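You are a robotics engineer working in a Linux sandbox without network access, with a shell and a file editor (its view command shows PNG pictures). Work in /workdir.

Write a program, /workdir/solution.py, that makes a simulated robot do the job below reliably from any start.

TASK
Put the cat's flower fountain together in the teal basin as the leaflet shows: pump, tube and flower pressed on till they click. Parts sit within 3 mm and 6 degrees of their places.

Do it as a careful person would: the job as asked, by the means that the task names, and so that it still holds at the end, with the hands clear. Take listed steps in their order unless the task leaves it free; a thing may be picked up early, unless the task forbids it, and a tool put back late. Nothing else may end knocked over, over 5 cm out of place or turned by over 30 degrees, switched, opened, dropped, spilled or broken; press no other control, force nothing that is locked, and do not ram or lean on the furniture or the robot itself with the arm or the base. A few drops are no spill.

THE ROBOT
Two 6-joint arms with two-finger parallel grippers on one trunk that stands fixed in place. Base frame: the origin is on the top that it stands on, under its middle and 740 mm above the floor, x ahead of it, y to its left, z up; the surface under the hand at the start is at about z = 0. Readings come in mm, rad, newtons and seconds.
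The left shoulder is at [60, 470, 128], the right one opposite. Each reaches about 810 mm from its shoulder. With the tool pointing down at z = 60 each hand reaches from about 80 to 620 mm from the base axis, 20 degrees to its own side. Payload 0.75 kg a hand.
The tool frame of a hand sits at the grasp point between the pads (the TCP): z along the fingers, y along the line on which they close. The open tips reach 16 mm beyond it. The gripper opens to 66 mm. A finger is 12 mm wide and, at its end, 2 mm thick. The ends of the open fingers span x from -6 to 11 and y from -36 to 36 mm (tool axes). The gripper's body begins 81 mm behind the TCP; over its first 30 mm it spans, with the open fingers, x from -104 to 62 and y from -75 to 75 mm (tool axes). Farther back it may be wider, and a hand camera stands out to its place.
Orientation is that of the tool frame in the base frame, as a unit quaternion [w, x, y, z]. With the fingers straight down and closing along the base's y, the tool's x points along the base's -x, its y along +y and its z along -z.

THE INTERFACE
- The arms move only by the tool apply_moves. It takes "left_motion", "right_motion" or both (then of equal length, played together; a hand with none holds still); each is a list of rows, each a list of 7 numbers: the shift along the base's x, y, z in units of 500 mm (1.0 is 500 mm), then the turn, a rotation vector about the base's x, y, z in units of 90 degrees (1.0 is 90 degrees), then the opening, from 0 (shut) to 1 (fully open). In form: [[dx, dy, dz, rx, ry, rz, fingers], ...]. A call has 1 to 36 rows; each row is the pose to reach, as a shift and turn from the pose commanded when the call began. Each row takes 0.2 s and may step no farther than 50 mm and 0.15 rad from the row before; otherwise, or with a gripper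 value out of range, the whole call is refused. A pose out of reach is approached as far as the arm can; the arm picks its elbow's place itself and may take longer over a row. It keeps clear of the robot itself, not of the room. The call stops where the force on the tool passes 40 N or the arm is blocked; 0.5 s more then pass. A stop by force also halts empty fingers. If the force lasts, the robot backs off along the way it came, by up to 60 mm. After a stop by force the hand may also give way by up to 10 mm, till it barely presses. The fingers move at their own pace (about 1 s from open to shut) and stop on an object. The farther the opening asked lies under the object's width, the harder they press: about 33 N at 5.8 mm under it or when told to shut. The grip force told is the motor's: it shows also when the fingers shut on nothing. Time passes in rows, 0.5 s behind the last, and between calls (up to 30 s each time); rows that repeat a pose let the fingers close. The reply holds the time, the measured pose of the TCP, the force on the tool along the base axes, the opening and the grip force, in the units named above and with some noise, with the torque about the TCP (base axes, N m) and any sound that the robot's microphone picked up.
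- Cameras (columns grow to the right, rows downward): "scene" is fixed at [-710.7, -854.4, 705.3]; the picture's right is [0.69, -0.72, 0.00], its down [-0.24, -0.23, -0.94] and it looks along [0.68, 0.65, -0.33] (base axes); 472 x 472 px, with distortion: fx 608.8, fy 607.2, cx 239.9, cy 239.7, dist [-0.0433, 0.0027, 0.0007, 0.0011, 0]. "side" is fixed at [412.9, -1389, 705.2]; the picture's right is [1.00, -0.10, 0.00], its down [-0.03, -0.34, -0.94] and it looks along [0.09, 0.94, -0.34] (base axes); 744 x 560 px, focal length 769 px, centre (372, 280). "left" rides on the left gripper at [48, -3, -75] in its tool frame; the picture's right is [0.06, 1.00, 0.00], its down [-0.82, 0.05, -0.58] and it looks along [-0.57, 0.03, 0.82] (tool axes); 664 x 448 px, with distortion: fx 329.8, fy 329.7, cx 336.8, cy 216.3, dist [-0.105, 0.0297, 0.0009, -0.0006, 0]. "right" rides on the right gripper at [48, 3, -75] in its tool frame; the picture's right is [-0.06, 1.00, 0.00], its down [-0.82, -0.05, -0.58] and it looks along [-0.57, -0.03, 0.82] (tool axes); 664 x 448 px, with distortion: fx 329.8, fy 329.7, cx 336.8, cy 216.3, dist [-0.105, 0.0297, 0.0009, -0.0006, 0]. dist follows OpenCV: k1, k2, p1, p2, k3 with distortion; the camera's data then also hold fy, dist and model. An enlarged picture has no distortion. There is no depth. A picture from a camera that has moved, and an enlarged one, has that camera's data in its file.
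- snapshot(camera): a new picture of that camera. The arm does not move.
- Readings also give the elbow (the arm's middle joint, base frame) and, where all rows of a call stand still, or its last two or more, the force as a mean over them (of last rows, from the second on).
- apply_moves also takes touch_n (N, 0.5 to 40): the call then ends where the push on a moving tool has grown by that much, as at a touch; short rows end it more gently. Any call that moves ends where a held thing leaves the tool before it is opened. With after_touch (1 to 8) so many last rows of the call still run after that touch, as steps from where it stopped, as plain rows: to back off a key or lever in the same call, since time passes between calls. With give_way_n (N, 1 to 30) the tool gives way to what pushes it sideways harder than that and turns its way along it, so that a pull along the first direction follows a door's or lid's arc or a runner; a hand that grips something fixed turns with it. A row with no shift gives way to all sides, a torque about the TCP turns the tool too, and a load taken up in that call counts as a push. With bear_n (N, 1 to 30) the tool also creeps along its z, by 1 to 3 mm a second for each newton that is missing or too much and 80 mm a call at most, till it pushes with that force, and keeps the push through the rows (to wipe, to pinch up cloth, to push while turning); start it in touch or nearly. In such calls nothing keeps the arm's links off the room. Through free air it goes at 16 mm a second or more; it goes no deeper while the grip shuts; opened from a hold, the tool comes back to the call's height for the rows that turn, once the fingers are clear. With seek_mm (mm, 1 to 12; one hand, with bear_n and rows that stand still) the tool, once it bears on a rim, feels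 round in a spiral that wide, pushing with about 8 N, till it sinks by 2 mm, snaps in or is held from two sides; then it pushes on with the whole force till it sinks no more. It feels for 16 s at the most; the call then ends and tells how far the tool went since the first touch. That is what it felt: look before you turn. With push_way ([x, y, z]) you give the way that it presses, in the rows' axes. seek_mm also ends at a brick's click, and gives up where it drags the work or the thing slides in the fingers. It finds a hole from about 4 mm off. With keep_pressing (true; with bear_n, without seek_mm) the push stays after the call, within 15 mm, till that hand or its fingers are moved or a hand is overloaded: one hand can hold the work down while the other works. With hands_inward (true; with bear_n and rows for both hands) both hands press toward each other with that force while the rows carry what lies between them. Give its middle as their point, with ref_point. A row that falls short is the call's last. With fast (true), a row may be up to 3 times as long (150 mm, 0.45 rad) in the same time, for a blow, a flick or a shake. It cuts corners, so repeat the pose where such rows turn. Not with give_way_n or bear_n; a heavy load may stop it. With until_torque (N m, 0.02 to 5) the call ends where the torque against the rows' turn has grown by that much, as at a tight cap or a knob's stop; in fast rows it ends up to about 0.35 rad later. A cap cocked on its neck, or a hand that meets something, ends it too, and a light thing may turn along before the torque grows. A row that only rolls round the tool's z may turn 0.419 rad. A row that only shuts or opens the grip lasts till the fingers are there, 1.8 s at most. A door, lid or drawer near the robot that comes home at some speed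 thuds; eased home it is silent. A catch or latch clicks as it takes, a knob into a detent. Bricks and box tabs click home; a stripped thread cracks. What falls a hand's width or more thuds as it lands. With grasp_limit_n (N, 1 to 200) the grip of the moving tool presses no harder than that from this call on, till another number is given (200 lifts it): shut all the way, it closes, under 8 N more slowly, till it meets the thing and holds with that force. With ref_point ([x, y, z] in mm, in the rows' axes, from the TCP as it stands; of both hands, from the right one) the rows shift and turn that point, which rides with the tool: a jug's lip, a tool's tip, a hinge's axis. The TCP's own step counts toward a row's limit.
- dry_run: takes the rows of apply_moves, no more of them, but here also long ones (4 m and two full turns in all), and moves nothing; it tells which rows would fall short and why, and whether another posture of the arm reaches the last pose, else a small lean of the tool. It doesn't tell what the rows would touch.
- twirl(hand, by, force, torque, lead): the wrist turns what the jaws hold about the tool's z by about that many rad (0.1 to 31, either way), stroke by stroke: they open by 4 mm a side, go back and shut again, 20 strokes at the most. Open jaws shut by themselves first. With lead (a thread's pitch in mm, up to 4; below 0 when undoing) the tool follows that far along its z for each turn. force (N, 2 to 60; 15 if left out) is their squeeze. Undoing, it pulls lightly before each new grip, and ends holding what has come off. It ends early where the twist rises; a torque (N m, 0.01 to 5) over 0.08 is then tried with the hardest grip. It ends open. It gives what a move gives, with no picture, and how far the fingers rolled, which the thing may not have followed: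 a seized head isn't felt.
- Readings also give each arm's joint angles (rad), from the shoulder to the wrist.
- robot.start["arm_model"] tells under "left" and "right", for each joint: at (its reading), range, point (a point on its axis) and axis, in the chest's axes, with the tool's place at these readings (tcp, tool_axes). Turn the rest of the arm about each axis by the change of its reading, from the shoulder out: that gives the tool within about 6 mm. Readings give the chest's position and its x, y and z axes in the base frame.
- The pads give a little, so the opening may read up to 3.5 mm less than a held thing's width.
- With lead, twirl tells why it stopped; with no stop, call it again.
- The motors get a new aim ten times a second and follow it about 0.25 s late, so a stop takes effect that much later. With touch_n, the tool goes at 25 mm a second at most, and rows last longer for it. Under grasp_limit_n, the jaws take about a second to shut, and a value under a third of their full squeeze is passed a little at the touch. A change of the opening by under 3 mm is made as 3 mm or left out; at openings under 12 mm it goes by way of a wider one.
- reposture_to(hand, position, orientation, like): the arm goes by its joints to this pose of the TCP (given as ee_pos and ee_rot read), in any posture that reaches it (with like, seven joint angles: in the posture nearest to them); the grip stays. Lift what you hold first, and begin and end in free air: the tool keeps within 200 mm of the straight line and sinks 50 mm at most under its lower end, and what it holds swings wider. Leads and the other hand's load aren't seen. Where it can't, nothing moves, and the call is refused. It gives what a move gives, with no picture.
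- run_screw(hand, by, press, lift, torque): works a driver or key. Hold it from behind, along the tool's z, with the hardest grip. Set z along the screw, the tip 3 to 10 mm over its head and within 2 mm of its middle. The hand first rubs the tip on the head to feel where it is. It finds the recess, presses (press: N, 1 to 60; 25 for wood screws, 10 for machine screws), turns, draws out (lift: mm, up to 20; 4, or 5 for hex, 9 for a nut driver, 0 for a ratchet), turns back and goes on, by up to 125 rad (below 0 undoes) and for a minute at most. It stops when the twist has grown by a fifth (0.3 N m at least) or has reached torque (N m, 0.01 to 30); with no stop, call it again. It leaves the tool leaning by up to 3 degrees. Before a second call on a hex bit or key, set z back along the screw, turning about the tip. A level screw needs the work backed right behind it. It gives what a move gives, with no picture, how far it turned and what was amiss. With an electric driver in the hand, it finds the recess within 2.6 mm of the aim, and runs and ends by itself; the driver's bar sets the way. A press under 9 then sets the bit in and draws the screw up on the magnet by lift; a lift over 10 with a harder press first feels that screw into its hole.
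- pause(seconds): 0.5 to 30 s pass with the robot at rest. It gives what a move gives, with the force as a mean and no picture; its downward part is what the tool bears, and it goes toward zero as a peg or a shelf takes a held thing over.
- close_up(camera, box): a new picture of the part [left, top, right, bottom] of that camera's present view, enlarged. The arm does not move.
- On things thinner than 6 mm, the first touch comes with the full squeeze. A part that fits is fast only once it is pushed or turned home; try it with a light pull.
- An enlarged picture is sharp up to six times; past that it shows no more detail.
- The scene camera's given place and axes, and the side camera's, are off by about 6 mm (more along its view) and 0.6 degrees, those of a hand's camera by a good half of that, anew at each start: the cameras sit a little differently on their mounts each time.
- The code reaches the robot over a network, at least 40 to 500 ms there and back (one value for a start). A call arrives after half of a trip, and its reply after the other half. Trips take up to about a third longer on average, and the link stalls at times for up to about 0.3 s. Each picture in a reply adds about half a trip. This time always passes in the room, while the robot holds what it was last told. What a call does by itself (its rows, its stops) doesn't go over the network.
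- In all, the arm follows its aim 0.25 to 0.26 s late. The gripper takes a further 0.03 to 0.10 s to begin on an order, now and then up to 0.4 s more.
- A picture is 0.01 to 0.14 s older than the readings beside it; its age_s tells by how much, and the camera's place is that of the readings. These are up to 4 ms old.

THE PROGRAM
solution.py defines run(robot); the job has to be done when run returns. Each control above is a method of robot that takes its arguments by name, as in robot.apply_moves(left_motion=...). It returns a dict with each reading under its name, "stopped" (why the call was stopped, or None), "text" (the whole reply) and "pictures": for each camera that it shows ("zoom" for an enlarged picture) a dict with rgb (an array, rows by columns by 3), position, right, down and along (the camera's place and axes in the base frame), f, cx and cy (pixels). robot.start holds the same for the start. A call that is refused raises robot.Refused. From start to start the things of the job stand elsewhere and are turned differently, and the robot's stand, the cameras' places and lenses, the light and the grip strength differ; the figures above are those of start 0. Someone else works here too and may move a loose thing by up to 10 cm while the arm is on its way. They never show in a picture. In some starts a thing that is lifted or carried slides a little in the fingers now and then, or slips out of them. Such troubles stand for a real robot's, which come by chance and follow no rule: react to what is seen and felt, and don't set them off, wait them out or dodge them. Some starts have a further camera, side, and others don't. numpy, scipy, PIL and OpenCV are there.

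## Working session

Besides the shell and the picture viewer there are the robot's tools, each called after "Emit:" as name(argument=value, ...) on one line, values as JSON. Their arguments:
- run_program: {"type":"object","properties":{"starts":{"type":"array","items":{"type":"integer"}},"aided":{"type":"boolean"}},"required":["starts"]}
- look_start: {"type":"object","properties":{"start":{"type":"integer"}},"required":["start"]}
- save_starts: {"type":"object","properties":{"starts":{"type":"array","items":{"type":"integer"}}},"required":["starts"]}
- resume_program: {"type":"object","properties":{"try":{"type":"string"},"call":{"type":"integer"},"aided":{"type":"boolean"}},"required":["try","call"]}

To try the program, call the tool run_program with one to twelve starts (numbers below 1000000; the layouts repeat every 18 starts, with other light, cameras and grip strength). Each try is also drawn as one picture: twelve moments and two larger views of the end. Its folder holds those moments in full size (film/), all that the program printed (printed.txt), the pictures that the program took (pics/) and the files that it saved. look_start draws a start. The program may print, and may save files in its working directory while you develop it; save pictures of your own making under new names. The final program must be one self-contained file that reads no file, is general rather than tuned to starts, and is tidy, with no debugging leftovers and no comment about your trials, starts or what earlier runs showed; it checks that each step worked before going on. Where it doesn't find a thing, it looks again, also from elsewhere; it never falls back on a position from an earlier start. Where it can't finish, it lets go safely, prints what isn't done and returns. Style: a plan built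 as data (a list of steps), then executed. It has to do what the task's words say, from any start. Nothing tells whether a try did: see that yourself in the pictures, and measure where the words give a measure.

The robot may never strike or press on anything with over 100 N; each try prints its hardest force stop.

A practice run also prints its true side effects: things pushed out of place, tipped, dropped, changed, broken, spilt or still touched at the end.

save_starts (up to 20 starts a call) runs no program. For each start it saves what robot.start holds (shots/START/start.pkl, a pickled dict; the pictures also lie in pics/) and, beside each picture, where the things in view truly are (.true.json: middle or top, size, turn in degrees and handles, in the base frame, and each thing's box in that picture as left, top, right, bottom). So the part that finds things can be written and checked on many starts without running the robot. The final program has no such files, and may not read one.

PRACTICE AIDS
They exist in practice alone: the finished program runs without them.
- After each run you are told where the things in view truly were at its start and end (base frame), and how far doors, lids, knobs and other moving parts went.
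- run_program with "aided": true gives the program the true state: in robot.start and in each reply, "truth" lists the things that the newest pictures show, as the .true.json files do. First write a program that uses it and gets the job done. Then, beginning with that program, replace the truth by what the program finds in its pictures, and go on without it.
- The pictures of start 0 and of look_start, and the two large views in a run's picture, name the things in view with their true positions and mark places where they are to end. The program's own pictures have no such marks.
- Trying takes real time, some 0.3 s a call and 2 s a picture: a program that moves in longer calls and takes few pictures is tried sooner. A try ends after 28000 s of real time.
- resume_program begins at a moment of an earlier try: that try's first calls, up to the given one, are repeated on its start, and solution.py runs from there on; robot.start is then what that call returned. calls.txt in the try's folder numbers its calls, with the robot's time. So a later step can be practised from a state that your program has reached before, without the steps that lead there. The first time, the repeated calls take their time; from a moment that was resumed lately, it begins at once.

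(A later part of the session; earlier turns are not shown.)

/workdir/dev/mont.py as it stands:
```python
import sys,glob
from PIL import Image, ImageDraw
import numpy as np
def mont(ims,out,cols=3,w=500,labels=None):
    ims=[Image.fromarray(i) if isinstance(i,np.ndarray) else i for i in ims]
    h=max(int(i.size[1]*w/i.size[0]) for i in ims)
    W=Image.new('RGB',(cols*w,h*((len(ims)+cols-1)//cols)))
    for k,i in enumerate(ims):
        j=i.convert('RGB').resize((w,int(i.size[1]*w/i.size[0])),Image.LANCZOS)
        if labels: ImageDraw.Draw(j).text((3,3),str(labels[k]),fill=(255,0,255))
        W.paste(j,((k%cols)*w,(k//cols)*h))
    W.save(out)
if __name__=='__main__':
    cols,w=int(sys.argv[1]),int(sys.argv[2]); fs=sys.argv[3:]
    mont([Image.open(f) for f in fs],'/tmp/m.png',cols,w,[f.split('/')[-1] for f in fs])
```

Emit:
run_program(starts=[1,2,3,4,5,6,7,9,12,16], aided=true)

```text
start 1: the program ran to its end; ended at 54 s after 33 calls; force stops 0; side effects: none; picture: runs/006_start1/film.png
truly, at the start (base frame, mm): fountain basin middle [217.0, 13.0, 39.0], turned -88.0 degrees; foam collar middle [220.0, 158.0, 19.0], turned -88.0 degrees; filter dish middle [310.0, 288.0, 18.0], turned -88.0 degrees; charcoal pod middle [147.0, -111.0, 15.0], turned -88.0 degrees; charcoal pod middle [225.0, -129.0, 15.0], turned -88.0 degrees; drinking disc middle [325.0, -256.0, 21.0], turned -88.0 degrees; fountain pump middle [140.0, 133.0, 30.0], turned -88.0 degrees; riser tube middle [149.0, 206.0, 42.0], turned -88.0 degrees; flower spout middle [160.0, -201.0, 24.0], turned -88.0 degrees; flower fountain board middle [259.0, 14.0, 12.0], turned -88.0 degrees; flower fountain leaflet middle [558.0, 402.0, 133.0], turned -89.0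 degrees; resin cartridge middle [372.0, -155.0, -142.0], turned -90.0 degrees; filter base middle [316.0, 120.0, -141.0], turned -90.0 degrees; green t-shirt middle [311.0, -452.0, 32.0], its own corners (two of the hem, then the upper outer ends) [[315.0, -531.0, 1.0], [307.0, -459.0, 1.0], [409.0, -403.0, 1.0], [234.0, -507.0, 1.0]], the middle of its top edge [333.0, -368.0, 5.0], 20% lying open; filter housing middle [368.0, 392.0, -110.0], turned -90.0 degrees; water purifier board middle [260.0, 120.0, -168.0], turned -90.0 degrees
truly, at the end (base frame, mm): fountain basin middle [217.0, 13.0, 39.0], turned -88.0 degrees; foam collar middle [220.0, 158.0, 19.0], turned -88.0 degrees; filter dish middle [310.0, 288.0, 18.0], turned -88.0 degrees; charcoal pod middle [147.0, -111.0, 15.0], turned -88.0 degrees; charcoal pod middle [225.0, -129.0, 15.0], turned -88.0 degrees; drinking disc middle [325.0, -256.0, 21.0], turned -88.0 degrees; fountain pump middle [140.0, 133.0, 30.0], turned -88.0 degrees; riser tube middle [149.0, 206.0, 42.0], turned -88.0 degrees; flower spout middle [160.0, -201.0, 24.0], turned -88.0 degrees; flower fountain board middle [259.0, 14.0, 12.0], turned -88.0 degrees; green t-shirt middle [311.0, -452.0, 32.0], its own corners (two of the hem, then the upper outer ends) [[315.0, -531.0, 1.0], [307.0, -459.0, 1.0], [409.0, -403.0, 1.0], [234.0, -507.0, 1.0]], the middle of its top edge [333.0, -368.0, 5.0], 20% lying open; water purifier board middle [260.0, 120.0, -168.0], turned -90.0 degrees; filter base middle [316.0, 120.0, -141.0], turned -90.0 degrees; resin cartridge middle [372.0, -155.0, -142.0], turned -90.0 degrees; filter housing middle [368.0, 392.0, -110.0], turned -90.0 degrees
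truly, parts that move: brown carton left bottom flap turns from 90 (shut) to 0 (open) degrees: 0 at the start, 0 to 0 on the way, 0 at the end
left (-20, 0, 170) True 2 [ 0.3 -0.4  1.1] [ 0.   0.  -0.3] 474.0
left (-20, 60, 150) True 3 [-0.3  0.3 -0.1] [-0.1  0.1 -0.3] 468.0
left (0, 0, 120) True 2 [-0.2  0.2  0.8] [ 0.1  0.1 -0.3] 469.0
right (-20, 0, 170) True 2 [-0.5  0.3  0.7] [ 0.  -0.2 -0.1] 495.0
right (-20, 60, 150) True 3 [-0.4 -0.3  0.3] [ 0.  -0.2 -0.1] 490.0
right (0, 0, 120) True 1 [ 0.1  0.1 -0.4] [-0.  -0.1  0. ] 492.0

start 2: the program ran to its end; ended at 50 s after 32 calls; force stops 0; side effects: none; picture: runs/006_start2/film.png
truly, at the start (base frame, mm): fountain basin middle [236.0, 54.0, 39.0], turned -95.0 degrees; foam collar middle [257.0, 198.0, 19.0], turned -95.0 degrees; filter dish middle [361.0, 316.0, 18.0], turned -95.0 degrees; charcoal pod middle [152.0, -60.0, 15.0], turned -95.0 degrees; charcoal pod middle [227.0, -88.0, 15.0], turned -95.0 degrees; drinking disc middle [311.0, -226.0, 21.0], turned -95.0 degrees; fountain pump middle [174.0, 182.0, 30.0], turned -95.0 degrees; riser tube middle [192.0, 254.0, 42.0], turned -95.0 degrees; flower spout middle [154.0, -151.0, 24.0], turned -95.0 degrees; flower fountain board middle [278.0, 50.0, 12.0], turned -95.0 degrees; flower fountain leaflet middle [589.0, 416.0, 133.0], turned -93.0 degrees
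truly, at the end (base frame, mm): fountain basin middle [236.0, 54.0, 39.0], turned -95.0 degrees; foam collar middle [257.0, 198.0, 19.0], turned -95.0 degrees; filter dish middle [361.0, 316.0, 18.0], turned -95.0 degrees; charcoal pod middle [152.0, -60.0, 15.0], turned -95.0 degrees; charcoal pod middle [227.0, -88.0, 15.0], turned -95.0 degrees; drinking disc middle [311.0, -226.0, 21.0], turned -95.0 degrees; fountain pump middle [174.0, 182.0, 30.0], turned -95.0 degrees; riser tube middle [192.0, 254.0, 42.0], turned -95.0 degrees; flower spout middle [154.0, -151.0, 24.0], turned -95.0 degrees; flower fountain board middle [278.0, 50.0, 12.0], turned -95.0 degrees; green t-shirt middle [311.0, -452.0, 32.0], its own corners (two of the hem, then the upper outer ends) [[315.0, -531.0, 1.0], [307.0, -459.0, 1.0], [409.0, -403.0, 1.0], [234.0, -507.0, 1.0]], the middle of its top edge [333.0, -368.0, 5.0], 20% lying open
left (-20, 0, 170) True 2 [ 0.2 -0.3  1.2] [ 0.1 -0.1  0.2] 447.0
left (-20, 60, 150) True 1 [-0.4  0.1 -0.2] [ 0.1 -0.1  0.2] 441.0
left (0, 0, 120) True 1 [0.7 0.2 0.3] [ 0.1 -0.1  0.2] 441.0
right (-20, 0, 170) True 3 [-0.3 -0.  -0.1] [-0. -0.  0.] 535.0
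right (-20, 60, 150) True 1 [-0.3 -0.7  0. ] [-0. -0.  0.] 530.0
right (0, 0, 120) False 4 [-1.2 -0.5 -1.1] [-0. -0.  0.] 534.0

start 3: the program ran to its end; ended at 58 s after 37 calls; force stops 0; side effects: none; picture: runs/006_start3/film.png
truly, at the start (base frame, mm): fountain basin middle [274.0, -33.0, 39.0], turned -89.0 degrees; foam collar middle [279.0, 112.0, 19.0], turned -89.0 degrees; filter dish middle [370.0, 241.0, 18.0], turned -89.0 degrees; charcoal pod middle [202.0, -156.0, 15.0], turned -89.0 degrees; charcoal pod middle [280.0, -175.0, 15.0], turned -89.0 degrees; drinking disc middle [379.0, -303.0, 21.0], turned -89.0 degrees; fountain pump middle [198.0, 88.0, 30.0], turned -89.0 degrees; riser tube middle [208.0, 161.0, 42.0], turned -89.0 degrees; flower spout middle [215.0, -246.0, 24.0], turned -89.0 degrees; flower fountain board middle [316.0, -32.0, 12.0], turned -89.0 degrees; water purifier board middle [310.0, 70.0, -168.0], turned -90.0 degrees; green t-shirt middle [361.0, -502.0, 32.0], its own corners (two of the hem, then the upper outer ends) [[365.0, -581.0, 1.0], [357.0, -509.0, 1.0], [459.0, -453.0, 1.0], [284.0, -557.0, 1.0]], the middle of its top edge [383.0, -418.0, 5.0], 20% lying open; flower fountain leaflet middle [662.0, 367.0, 133.0], turned -91.0 degrees
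truly, at the end (base frame, mm): fountain basin middle [274.0, -33.0, 39.0], turned -89.0 degrees; foam collar middle [279.0, 112.0, 19.0], turned -89.0 degrees; filter dish middle [370.0, 241.0, 18.0], turned -89.0 degrees; charcoal pod middle [202.0, -156.0, 15.0], turned -89.0 degrees; charcoal pod middle [280.0, -175.0, 15.0], turned -89.0 degrees; drinking disc middle [379.0, -303.0, 21.0], turned -89.0 degrees; fountain pump middle [198.0, 88.0, 30.0], turned -89.0 degrees; riser tube middle [208.0, 161.0, 42.0], turned -89.0 degrees; flower spout middle [215.0, -246.0, 24.0], turned -89.0 degrees; flower fountain board middle [316.0, -32.0, 12.0], turned -89.0 degrees; water purifier board middle [310.0, 70.0, -168.0], turned -90.0 degrees; green t-shirt middle [361.0, -502.0, 32.0], its own corners (two of the hem, then the upper outer ends) [[365.0, -581.0, 1.0], [357.0, -509.0, 1.0], [459.0, -453.0, 1.0], [284.0, -557.0, 1.0]], the middle of its top edge [383.0, -418.0, 5.0], 20% lying open; resin cartridge middle [422.0, -205.0, -142.0], turned -90.0 degrees
left (-20, 0, 170) False 4 [-0.3  0.9  0.1] [ 0.2 -0.   0. ] 530.0
left (-20, 60, 150) True 1 [-0.5  0.5  0.5] [ 0.2 -0.   0. ] 525.0
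left (0, 0, 120) False 4 [ 1.3 -0.5 -0.8] [ 0.2 -0.   0. ] 529.0
right (-20, 0, 170) True 3 [-0.2 -0.   1. ] [0.1 0.2 0.2] 477.0
right (-20, 60, 150) True 2 [-0.1  0.7  0.5] [0.1 0.  0.2] 471.0
right (0, 0, 120) True 3 [ 0.2  0.3 -0.4] [0.1 0.2 0.2] 472.0

start 4: the program ran to its end; ended at 60 s after 35 calls; force stops 0; side effects: none; picture: runs/006_start4/film.png
truly, at the start (base frame, mm): fountain basin middle [269.0, 17.0, 39.0], turned -96.0 degrees; foam collar middle [292.0, 161.0, 19.0], turned -96.0 degrees; filter dish middle [398.0, 277.0, 18.0], turned -96.0 degrees; charcoal pod middle [182.0, -96.0, 15.0], turned -96.0 degrees; charcoal pod middle [258.0, -124.0, 15.0], turned -96.0 degrees; drinking disc middle [339.0, -264.0, 21.0], turned -96.0 degrees; fountain pump middle [209.0, 147.0, 30.0], turned -96.0 degrees; riser tube middle [228.0, 218.0, 42.0], turned -96.0 degrees; flower spout middle [183.0, -187.0, 24.0], turned -96.0 degrees; flower fountain board middle [311.0, 13.0, 12.0], turned -96.0 degrees; flower fountain leaflet middle [651.0, 365.0, 133.0], turned -87.0 degrees
truly, at the end (base frame, mm): fountain basin middle [269.0, 17.0, 39.0], turned -96.0 degrees; foam collar middle [292.0, 161.0, 19.0], turned -96.0 degrees; filter dish middle [398.0, 277.0, 18.0], turned -96.0 degrees; charcoal pod middle [182.0, -96.0, 15.0], turned -96.0 degrees; charcoal pod middle [258.0, -124.0, 15.0], turned -96.0 degrees; drinking disc middle [339.0, -264.0, 21.0], turned -96.0 degrees; fountain pump middle [209.0, 147.0, 30.0], turned -96.0 degrees; riser tube middle [228.0, 218.0, 42.0], turned -96.0 degrees; flower spout middle [183.0, -187.0, 24.0], turned -96.0 degrees; flower fountain board middle [311.0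, 13.0, 12.0], turned -96.0 degrees; green t-shirt middle [361.0, -502.0, 32.0], its own corners (two of the hem, then the upper outer ends) [[365.0, -581.0, 1.0], [357.0, -509.0, 1.0], [459.0, -453.0, 1.0], [284.0, -557.0, 1.0]], the middle of its top edge [383.0, -418.0, 5.0], 20% lying open
left (-20, 0, 170) True 4 [-0.2 -0.7  0.1] [-0.1  0.2 -0. ] 487.0
left (-20, 60, 150) True 2 [ 0.   0.2 -0.7] [-0.1  0.2 -0. ] 482.0
left (0, 0, 120) False 4 [ 0.1  0.8 -0.4] [-0.1  0.2 -0. ] 484.0
right (-20, 0, 170) True 3 [-0.2 -0.5 -0.7] [-0.   0.3 -0.1] 515.0
right (-20, 60, 150) True 1 [-0.2  0.5 -0.6] [-0.   0.3 -0.1] 510.0
right (0, 0, 120) True 1 [-0.3  0.4  0.9] [-0.1  0.2 -0.1] 513.0

start 5: the program ran to its end; ended at 43 s after 30 calls; force stops 0; side effects: none; picture: runs/006_start5/film.png
truly, at the start (base frame, mm): fountain basin middle [271.0, 17.0, 39.0], turned -97.0 degrees; foam collar middle [294.0, 160.0, 19.0], turned -97.0 degrees; filter dish middle [401.0, 276.0, 18.0], turned -97.0 degrees; charcoal pod middle [183.0, -96.0, 15.0], turned -97.0 degrees; charcoal pod middle [259.0, -125.0, 15.0], turned -97.0 degrees; drinking disc middle [339.0, -265.0, 21.0], turned -97.0 degrees; fountain pump middle [211.0, 147.0, 30.0], turned -97.0 degrees; riser tube middle [230.0, 218.0, 42.0], turned -97.0 degrees; flower spout middle [184.0, -186.0, 24.0], turned -97.0 degrees; flower fountain board middle [312.0, 12.0, 12.0], turned -97.0 degrees; flower fountain leaflet middle [635.0, 360.0, 133.0], turned -86.0 degrees; green t-shirt middle [361.0, -502.0, 32.0], its own corners (two of the hem, then the upper outer ends) [[365.0, -581.0, 1.0], [357.0, -509.0, 1.0], [459.0, -453.0, 1.0], [284.0, -557.0, 1.0]], the middle of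 its top edge [383.0, -418.0, 5.0], 20% lying open
truly, at the end (base frame, mm): fountain basin middle [271.0, 17.0, 39.0], turned -97.0 degrees; foam collar middle [294.0, 160.0, 19.0], turned -97.0 degrees; filter dish middle [401.0, 276.0, 18.0], turned -97.0 degrees; charcoal pod middle [183.0, -96.0, 15.0], turned -97.0 degrees; charcoal pod middle [259.0, -125.0, 15.0], turned -97.0 degrees; drinking disc middle [339.0, -265.0, 21.0], turned -97.0 degrees; fountain pump middle [211.0, 147.0, 30.0], turned -97.0 degrees; riser tube middle [230.0, 218.0, 42.0], turned -97.0 degrees; flower spout middle [184.0, -186.0, 24.0], turned -97.0 degrees; flower fountain board middle [312.0, 12.0, 12.0], turned -97.0 degrees; green t-shirt middle [361.0, -502.0, 32.0], its own corners (two of the hem, then the upper outer ends) [[365.0, -581.0, 1.0], [357.0, -509.0, 1.0], [459.0, -453.0, 1.0], [284.0, -557.0, 1.0]], the middle of its top edge [383.0, -418.0, 5.0], 20% lying open
left (-20, 0, 170) True 2 [-0.2  0.4 -0. ] [-0.2 -0.1  0.1] 488.0
left (-20, 60, 150) True 2 [ 0.5  0.4 -0.7] [-0.3 -0.   0.2] 482.0
left (0, 0, 120) True 1 [0.5 0.2 0.2] [-0.2 -0.1  0.2] 484.0
right (-20, 0, 170) True 2 [-0.7 -0.   0.5] [0.  0.  0.2] 516.0
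right (-20, 60, 150) True 2 [-0.3 -0.4  0.5] [ 0.1 -0.1  0.2] 511.0
right (0, 0, 120) True 1 [ 0.4  0.3 -0.5] [0.1 0.1 0.2] 514.0

start 6: the program ran to its end; ended at 61 s after 36 calls; force stops 0; side effects: none; picture: runs/006_start6/film.png
truly, at the start (base frame, mm): fountain basin middle [226.0, 13.0, 39.0], turned -91.0 degrees; foam collar middle [235.0, 158.0, 19.0], turned -91.0 degrees; filter dish middle [329.0, 284.0, 18.0], turned -91.0 degrees; charcoal pod middle [151.0, -108.0, 15.0], turned -91.0 degrees; charcoal pod middle [229.0, -129.0, 15.0], turned -91.0 degrees; drinking disc middle [323.0, -260.0, 21.0], turned -91.0 degrees; fountain pump middle [153.0, 136.0, 30.0], turned -91.0 degrees; riser tube middle [165.0, 209.0, 42.0], turned -91.0 degrees; flower spout middle [161.0, -198.0, 24.0], turned -91.0 degrees; flower fountain board middle [268.0, 13.0, 12.0], turned -91.0 degrees; green t-shirt middle [311.0, -452.0, 32.0], its own corners (two of the hem, then the upper outer ends) [[315.0, -531.0, 1.0], [307.0, -459.0, 1.0], [409.0, -403.0, 1.0], [234.0, -507.0, 1.0]], the middle of its top edge [333.0, -368.0, 5.0], 20% lying open; flower fountain leaflet middle [578.0, 410.0, 133.0], turned -88.0 degrees
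truly, at the end (base frame, mm): fountain basin middle [226.0, 13.0, 39.0], turned -91.0 degrees; foam collar middle [235.0, 158.0, 19.0], turned -91.0 degrees; filter dish middle [329.0, 284.0, 18.0], turned -91.0 degrees; charcoal pod middle [151.0, -108.0, 15.0], turned -91.0 degrees; charcoal pod middle [229.0, -129.0, 15.0], turned -91.0 degrees; drinking disc middle [323.0, -260.0, 21.0], turned -91.0 degrees; fountain pump middle [153.0, 136.0, 30.0], turned -91.0 degrees; riser tube middle [165.0, 209.0, 42.0], turned -91.0 degrees; flower spout middle [161.0, -198.0, 24.0], turned -91.0 degrees; flower fountain board middle [268.0, 13.0, 12.0], turned -91.0 degrees; green t-shirt middle [311.0, -452.0, 32.0], its own corners (two of the hem, then the upper outer ends) [[315.0, -531.0, 1.0], [307.0, -459.0, 1.0], [409.0, -403.0, 1.0], [234.0, -507.0, 1.0]], the middle of its top edge [333.0, -368.0, 5.0], 20% lying open
left (-20, 0, 170) False 4 [-0.4  1.   0.5] [-0.2  0.1  0.1] 476.0
left (-20, 60, 150) True 1 [-0.1  0.6 -1.1] [-0.1  0.1  0.3] 471.0
left (0, 0, 120) True 4 [ 0.6 -0.2 -0.4] [-0.1  0.1  0.3] 472.0
right (-20, 0, 170) True 3 [-0.3  0.1 -0.8] [ 0.2 -0.1 -0. ] 498.0
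right (-20, 60, 150) True 1 [ 0.6 -0.5  0.5] [ 0.3 -0.2 -0.1] 492.0
right (0, 0, 120) True 3 [ 0.  -0.6 -1.2] [ 0.2 -0.1 -0. ] 495.0

start 7: the program ran to its end; ended at 46 s after 33 calls; force stops 0; side effects: none; picture: runs/006_start7/film.png
truly, at the start (base frame, mm): fountain basin middle [267.0, 14.0, 39.0], turned -99.0 degrees; foam collar middle [298.0, 156.0, 19.0], turned -99.0 degrees; filter dish middle [411.0, 266.0, 18.0], turned -99.0 degrees; charcoal pod middle [174.0, -94.0, 15.0], turned -99.0 degrees; charcoal pod middle [248.0, -127.0, 15.0], turned -99.0 degrees; drinking disc middle [321.0, -271.0, 21.0], turned -99.0 degrees; fountain pump middle [214.0, 147.0, 30.0], turned -99.0 degrees; riser tube middle [237.0, 217.0, 42.0], turned -99.0 degrees; flower spout middle [170.0, -185.0, 24.0], turned -99.0 degrees; flower fountain board middle [309.0, 7.0, 12.0], turned -99.0 degrees; flower fountain leaflet middle [648.0, 366.0, 133.0], turned -91.0 degrees; filter housing middle [418.0, 342.0, -110.0], turned -90.0 degrees; resin cartridge middle [422.0, -205.0, -142.0], turned -90.0 degrees; filter base middle [366.0, 70.0, -141.0], turned -90.0 degrees; water purifier board middle [310.0, 70.0, -168.0], turned -90.0 degrees
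truly, at the end (base frame, mm): fountain basin middle [267.0, 14.0, 39.0], turned -99.0 degrees; foam collar middle [298.0, 156.0, 19.0], turned -99.0 degrees; filter dish middle [411.0, 266.0, 18.0], turned -99.0 degrees; charcoal pod middle [174.0, -94.0, 15.0], turned -99.0 degrees; charcoal pod middle [248.0, -127.0, 15.0], turned -99.0 degrees; drinking disc middle [321.0, -271.0, 21.0], turned -99.0 degrees; fountain pump middle [214.0, 147.0, 30.0], turned -99.0 degrees; riser tube middle [237.0, 217.0, 42.0], turned -99.0 degrees; flower spout middle [170.0, -185.0, 24.0], turned -99.0 degrees; flower fountain board middle [309.0, 7.0, 12.0], turned -99.0 degrees; water purifier board middle [310.0, 70.0, -168.0], turned -90.0 degrees; resin cartridge middle [422.0, -205.0, -142.0], turned -90.0 degrees; filter housing middle [418.0, 342.0, -110.0], turned -90.0 degrees; filter base middle [366.0, 70.0, -141.0], turned -90.0 degrees; green t-shirt middle [361.0, -502.0, 32.0], its own corners (two of the hem, then the upper outer ends) [[365.0, -581.0, 1.0], [357.0, -509.0, 1.0], [459.0, -453.0, 1.0], [284.0, -557.0, 1.0]], the middle of its top edge [383.0, -418.0, 5.0], 20% lying open
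truly, parts that move: brown carton left bottom flap turns from 90 (shut) to 0 (open) degrees: 0 at the start, 0 to 0 on the way, 0 at the end
left (-20, 0, 170) True 2 [-0.3  0.4 -1.6] [-0.5  0.5 -0.3] 489.0
left (-20, 60, 150) False 4 [0.6 0.7 0.3] [-0.2  0.2  0.2] 484.0
left (0, 0, 120) True 2 [0.4 0.4 0.9] [-0.1 -0.1  0.3] 486.0
right (-20, 0, 170) True 2 [-0.1 -0.6 -0.4] [-0.1 -0.1  0.3] 512.0
right (-20, 60, 150) True 2 [-0.2  0.1  0.2] [-0.1 -0.1  0.1] 507.0
right (0, 0, 120) True 1 [ 0.6  0.3 -0.1] [-0.1 -0.1  0.3] 509.0

start 9: the program ran to its end; ended at 44 s after 31 calls; force stops 0; side effects: none; picture: runs/006_start9/film.png
truly, at the start (base frame, mm): fountain basin middle [270.0, 15.0, 39.0], turned -89.0 degrees; foam collar middle [273.0, 160.0, 19.0], turned -89.0 degrees; filter dish middle [363.0, 289.0, 18.0], turned -89.0 degrees; charcoal pod middle [199.0, -109.0, 15.0], turned -89.0 degrees; charcoal pod middle [277.0, -127.0, 15.0], turned -89.0 degrees; drinking disc middle [376.0, -255.0, 21.0], turned -89.0 degrees; fountain pump middle [193.0, 135.0, 30.0], turned -89.0 degrees; riser tube middle [202.0, 208.0, 42.0], turned -89.0 degrees; flower spout middle [212.0, -199.0, 24.0], turned -89.0 degrees; flower fountain board middle [312.0, 16.0, 12.0], turned -89.0 degrees; resin cartridge middle [422.0, -205.0, -142.0], turned -90.0 degrees; green t-shirt middle [361.0, -502.0, 32.0], its own corners (two of the hem, then the upper outer ends) [[365.0, -581.0, 1.0], [357.0, -509.0, 1.0], [459.0, -453.0, 1.0], [284.0, -557.0, 1.0]], the middle of its top edge [383.0, -418.0, 5.0], 20% lying open; filter base middle [366.0, 70.0, -141.0], turned -90.0 degrees; flower fountain leaflet middle [663.0, 366.0,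 133.0], turned -88.0 degrees
truly, at the end (base frame, mm): fountain basin middle [270.0, 15.0, 39.0], turned -89.0 degrees; foam collar middle [273.0, 160.0, 19.0], turned -89.0 degrees; filter dish middle [363.0, 289.0, 18.0], turned -89.0 degrees; charcoal pod middle [199.0, -109.0, 15.0], turned -89.0 degrees; charcoal pod middle [277.0, -127.0, 15.0], turned -89.0 degrees; drinking disc middle [376.0, -255.0, 21.0], turned -89.0 degrees; fountain pump middle [193.0, 135.0, 30.0], turned -89.0 degrees; riser tube middle [202.0, 208.0, 42.0], turned -89.0 degrees; flower spout middle [212.0, -199.0, 24.0], turned -89.0 degrees; flower fountain board middle [312.0, 16.0, 12.0], turned -89.0 degrees; water purifier board middle [310.0, 70.0, -168.0], turned -90.0 degrees; resin cartridge middle [422.0, -205.0, -142.0], turned -90.0 degrees; filter base middle [366.0, 70.0, -141.0], turned -90.0 degrees; green t-shirt middle [361.0, -502.0, 32.0], its own corners (two of the hem, then the upper outer ends) [[365.0, -581.0, 1.0], [357.0, -509.0, 1.0], [459.0, -453.0, 1.0], [284.0, -557.0, 1.0]], the middle of its top edge [383.0, -418.0, 5.0], 20% lying open
truly, parts that move: brown carton left bottom flap turns from 90 (shut) to 0 (open) degrees: 0 at the start, 0 to 0 on the way, 0 at the end; brown carton front bottom flap turns from 90 (shut) to 0 (open) degrees: 0 at the start, 0 to 0 on the way, 0 at the end
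left (-20, 0, 170) True 2 [-0.2  0.6  0.4] [-0.2 -0.1  0.2] 489.0
left (-20, 60, 150) True 1 [-0.3  0.1 -0.4] [-0.3 -0.1  0.3] 484.0
left (0, 0, 120) True 1 [ 0.1 -0.2 -0.6] [-0.2 -0.1  0.2] 486.0
right (-20, 0, 170) True 2 [0.3 0.5 0.3] [ 0.1  0.1 -0.3] 514.0
right (-20, 60, 150) True 1 [ 0.2  0.1 -0.1] [ 0.2 -0.1 -0. ] 508.0
right (0, 0, 120) True 4 [ 0.2 -0.1  0. ] [ 0.1 -0.1 -0. ] 511.0

start 12: the program ran to its end; ended at 52 s after 33 calls; force stops 0; side effects: none; picture: runs/006_start12/film.png
truly, at the start (base frame, mm): fountain basin middle [271.0, -13.0, 39.0], turned -88.0 degrees; foam collar middle [273.0, 132.0, 19.0], turned -88.0 degrees; filter dish middle [361.0, 263.0, 18.0], turned -88.0 degrees; charcoal pod middle [201.0, -137.0, 15.0], turned -88.0 degrees; charcoal pod middle [280.0, -155.0, 15.0], turned -88.0 degrees; drinking disc middle [381.0, -281.0, 21.0], turned -88.0 degrees; fountain pump middle [193.0, 107.0, 30.0], turned -88.0 degrees; riser tube middle [201.0, 180.0, 42.0], turned -88.0 degrees; flower spout middle [216.0, -227.0, 24.0], turned -88.0 degrees; flower fountain board middle [313.0, -11.0, 12.0], turned -88.0 degrees; resin cartridge middle [422.0, -205.0, -142.0], turned -90.0 degrees; filter base middle [366.0, 70.0, -141.0], turned -90.0 degrees; green t-shirt middle [361.0, -502.0, 32.0], its own corners (two of the hem, then the upper outer ends) [[365.0, -581.0, 1.0], [357.0, -509.0, 1.0], [459.0, -453.0, 1.0], [284.0, -557.0, 1.0]], the middle of its top edge [383.0, -418.0, 5.0], 20% lying open; water purifier board middle [310.0, 70.0, -168.0], turned -90.0 degrees; flower fountain leaflet middle [659.0, 361.0, 133.0], turned -90.0 degrees
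truly, at the end (base frame, mm): fountain basin middle [271.0, -13.0, 39.0], turned -88.0 degrees; foam collar middle [273.0, 132.0, 19.0], turned -88.0 degrees; filter dish middle [361.0, 263.0, 18.0], turned -88.0 degrees; charcoal pod middle [201.0, -137.0, 15.0], turned -88.0 degrees; charcoal pod middle [280.0, -155.0, 15.0], turned -88.0 degrees; drinking disc middle [381.0, -281.0, 21.0], turned -88.0 degrees; fountain pump middle [193.0, 107.0, 30.0], turned -88.0 degrees; riser tube middle [201.0, 180.0, 42.0], turned -88.0 degrees; flower spout middle [216.0, -227.0, 24.0], turned -88.0 degrees; flower fountain board middle [313.0, -11.0, 12.0], turned -88.0 degrees; water purifier board middle [310.0, 70.0, -168.0], turned -90.0 degrees; filter base middle [366.0, 70.0, -141.0], turned -90.0 degrees; green t-shirt middle [361.0, -502.0, 32.0], its own corners (two of the hem, then the upper outer ends) [[365.0, -581.0, 1.0], [357.0, -509.0, 1.0], [459.0, -453.0, 1.0], [284.0, -557.0, 1.0]], the middle of its top edge [383.0, -418.0, 5.0], 20% lying open; resin cartridge middle [422.0, -205.0, -142.0], turned -90.0 degrees; red tape gun middle [308.0, -257.0, -263.0], turned 178.0 degrees
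truly, parts that move: brown carton front bottom flap turns from 90 (shut) to 0 (open) degrees: 0 at the start, 0 to 0 on the way, 0 at the end
left (-20, 0, 170) True 3 [ 0.4 -0.4 -1.2] [-0.   0.  -0.1] 512.0
left (-20, 60, 150) True 2 [ 0.4 -0.6 -0.4] [-0.1  0.2 -0.2] 507.0
left (0, 0, 120) True 1 [ 0.4  0.6 -0.2] [ 0.   0.1 -0.1] 510.0
right (-20, 0, 170) True 2 [-0.   0.1  0. ] [0.2 0.1 0.1] 491.0
right (-20, 60, 150) True 3 [ 0.5 -0.1 -0.3] [ 0.1 -0.1  0.1] 486.0
right (0, 0, 120) True 2 [-0.2  0.   0.4] [-0.   0.1  0.1] 488.0

start 16: the program ran to its end; ended at 49 s after 33 calls; force stops 0; side effects: none; picture: runs/006_start16/film.png
truly, at the start (base frame, mm): fountain basin middle [212.0, 41.0, 39.0], turned -97.0 degrees; foam collar middle [237.0, 184.0, 19.0], turned -97.0 degrees; filter dish middle [345.0, 299.0, 18.0], turned -97.0 degrees; charcoal pod middle [123.0, -71.0, 15.0], turned -97.0 degrees; charcoal pod middle [198.0, -100.0, 15.0], turned -97.0 degrees; drinking disc middle [277.0, -241.0, 21.0], turned -97.0 degrees; fountain pump middle [153.0, 172.0, 30.0], turned -97.0 degrees; riser tube middle [173.0, 243.0, 42.0], turned -97.0 degrees; flower spout middle [123.0, -161.0, 24.0], turned -97.0 degrees; flower fountain board middle [254.0, 36.0, 12.0], turned -97.0 degrees; flower fountain leaflet middle [602.0, 409.0, 133.0], turned -94.0 degrees
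truly, at the end (base frame, mm): fountain basin middle [212.0, 41.0, 39.0], turned -97.0 degrees; foam collar middle [237.0, 184.0, 19.0], turned -97.0 degrees; filter dish middle [345.0, 299.0, 18.0], turned -97.0 degrees; charcoal pod middle [123.0, -71.0, 15.0], turned -97.0 degrees; charcoal pod middle [198.0, -100.0, 15.0], turned -97.0 degrees; drinking disc middle [277.0, -241.0, 21.0], turned -97.0 degrees; fountain pump middle [153.0, 172.0, 30.0], turned -97.0 degrees; riser tube middle [173.0, 243.0, 42.0], turned -97.0 degrees; flower spout middle [123.0, -161.0, 24.0], turned -97.0 degrees; flower fountain board middle [254.0, 36.0, 12.0], turned -97.0 degrees; green t-shirt middle [311.0, -452.0, 32.0], its own corners (two of the hem, then the upper outer ends) [[315.0, -531.0, 1.0], [307.0, -459.0, 1.0], [409.0, -403.0, 1.0], [234.0, -507.0, 1.0]], the middle of its top edge [333.0, -368.0, 5.0], 20% lying open
left (-20, 0, 170) True 2 [ 0.3 -0.  -0.1] [-0.  -0.3  0. ] 450.0
left (-20, 60, 150) True 2 [-0.5  0.6  0.4] [-0.   0.1  0.1] 444.0
left (0, 0, 120) True 1 [ 0.1 -0.3 -0.4] [ 0.  -0.1  0. ] 444.0
right (-20, 0, 170) True 3 [ 0.1 -0.  -1.6] [ 0.  -0.  -0.2] 518.0
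right (-20, 60, 150) False 4 [1.3 0.2 0.6] [ 0.  -0.1  0.2] 513.0
right (0, 0, 120) True 1 [-0.4  0.4 -0.5] [ 0.  -0.1  0.2] 516.0
```

```bash
cd /workdir && python3 dev/mont.py 3 560 $(ls runs/006_start3/pics/*_left.png runs/006_start3/pics/*_right.png | grep -v 000_)
```

```text
(no output)
```

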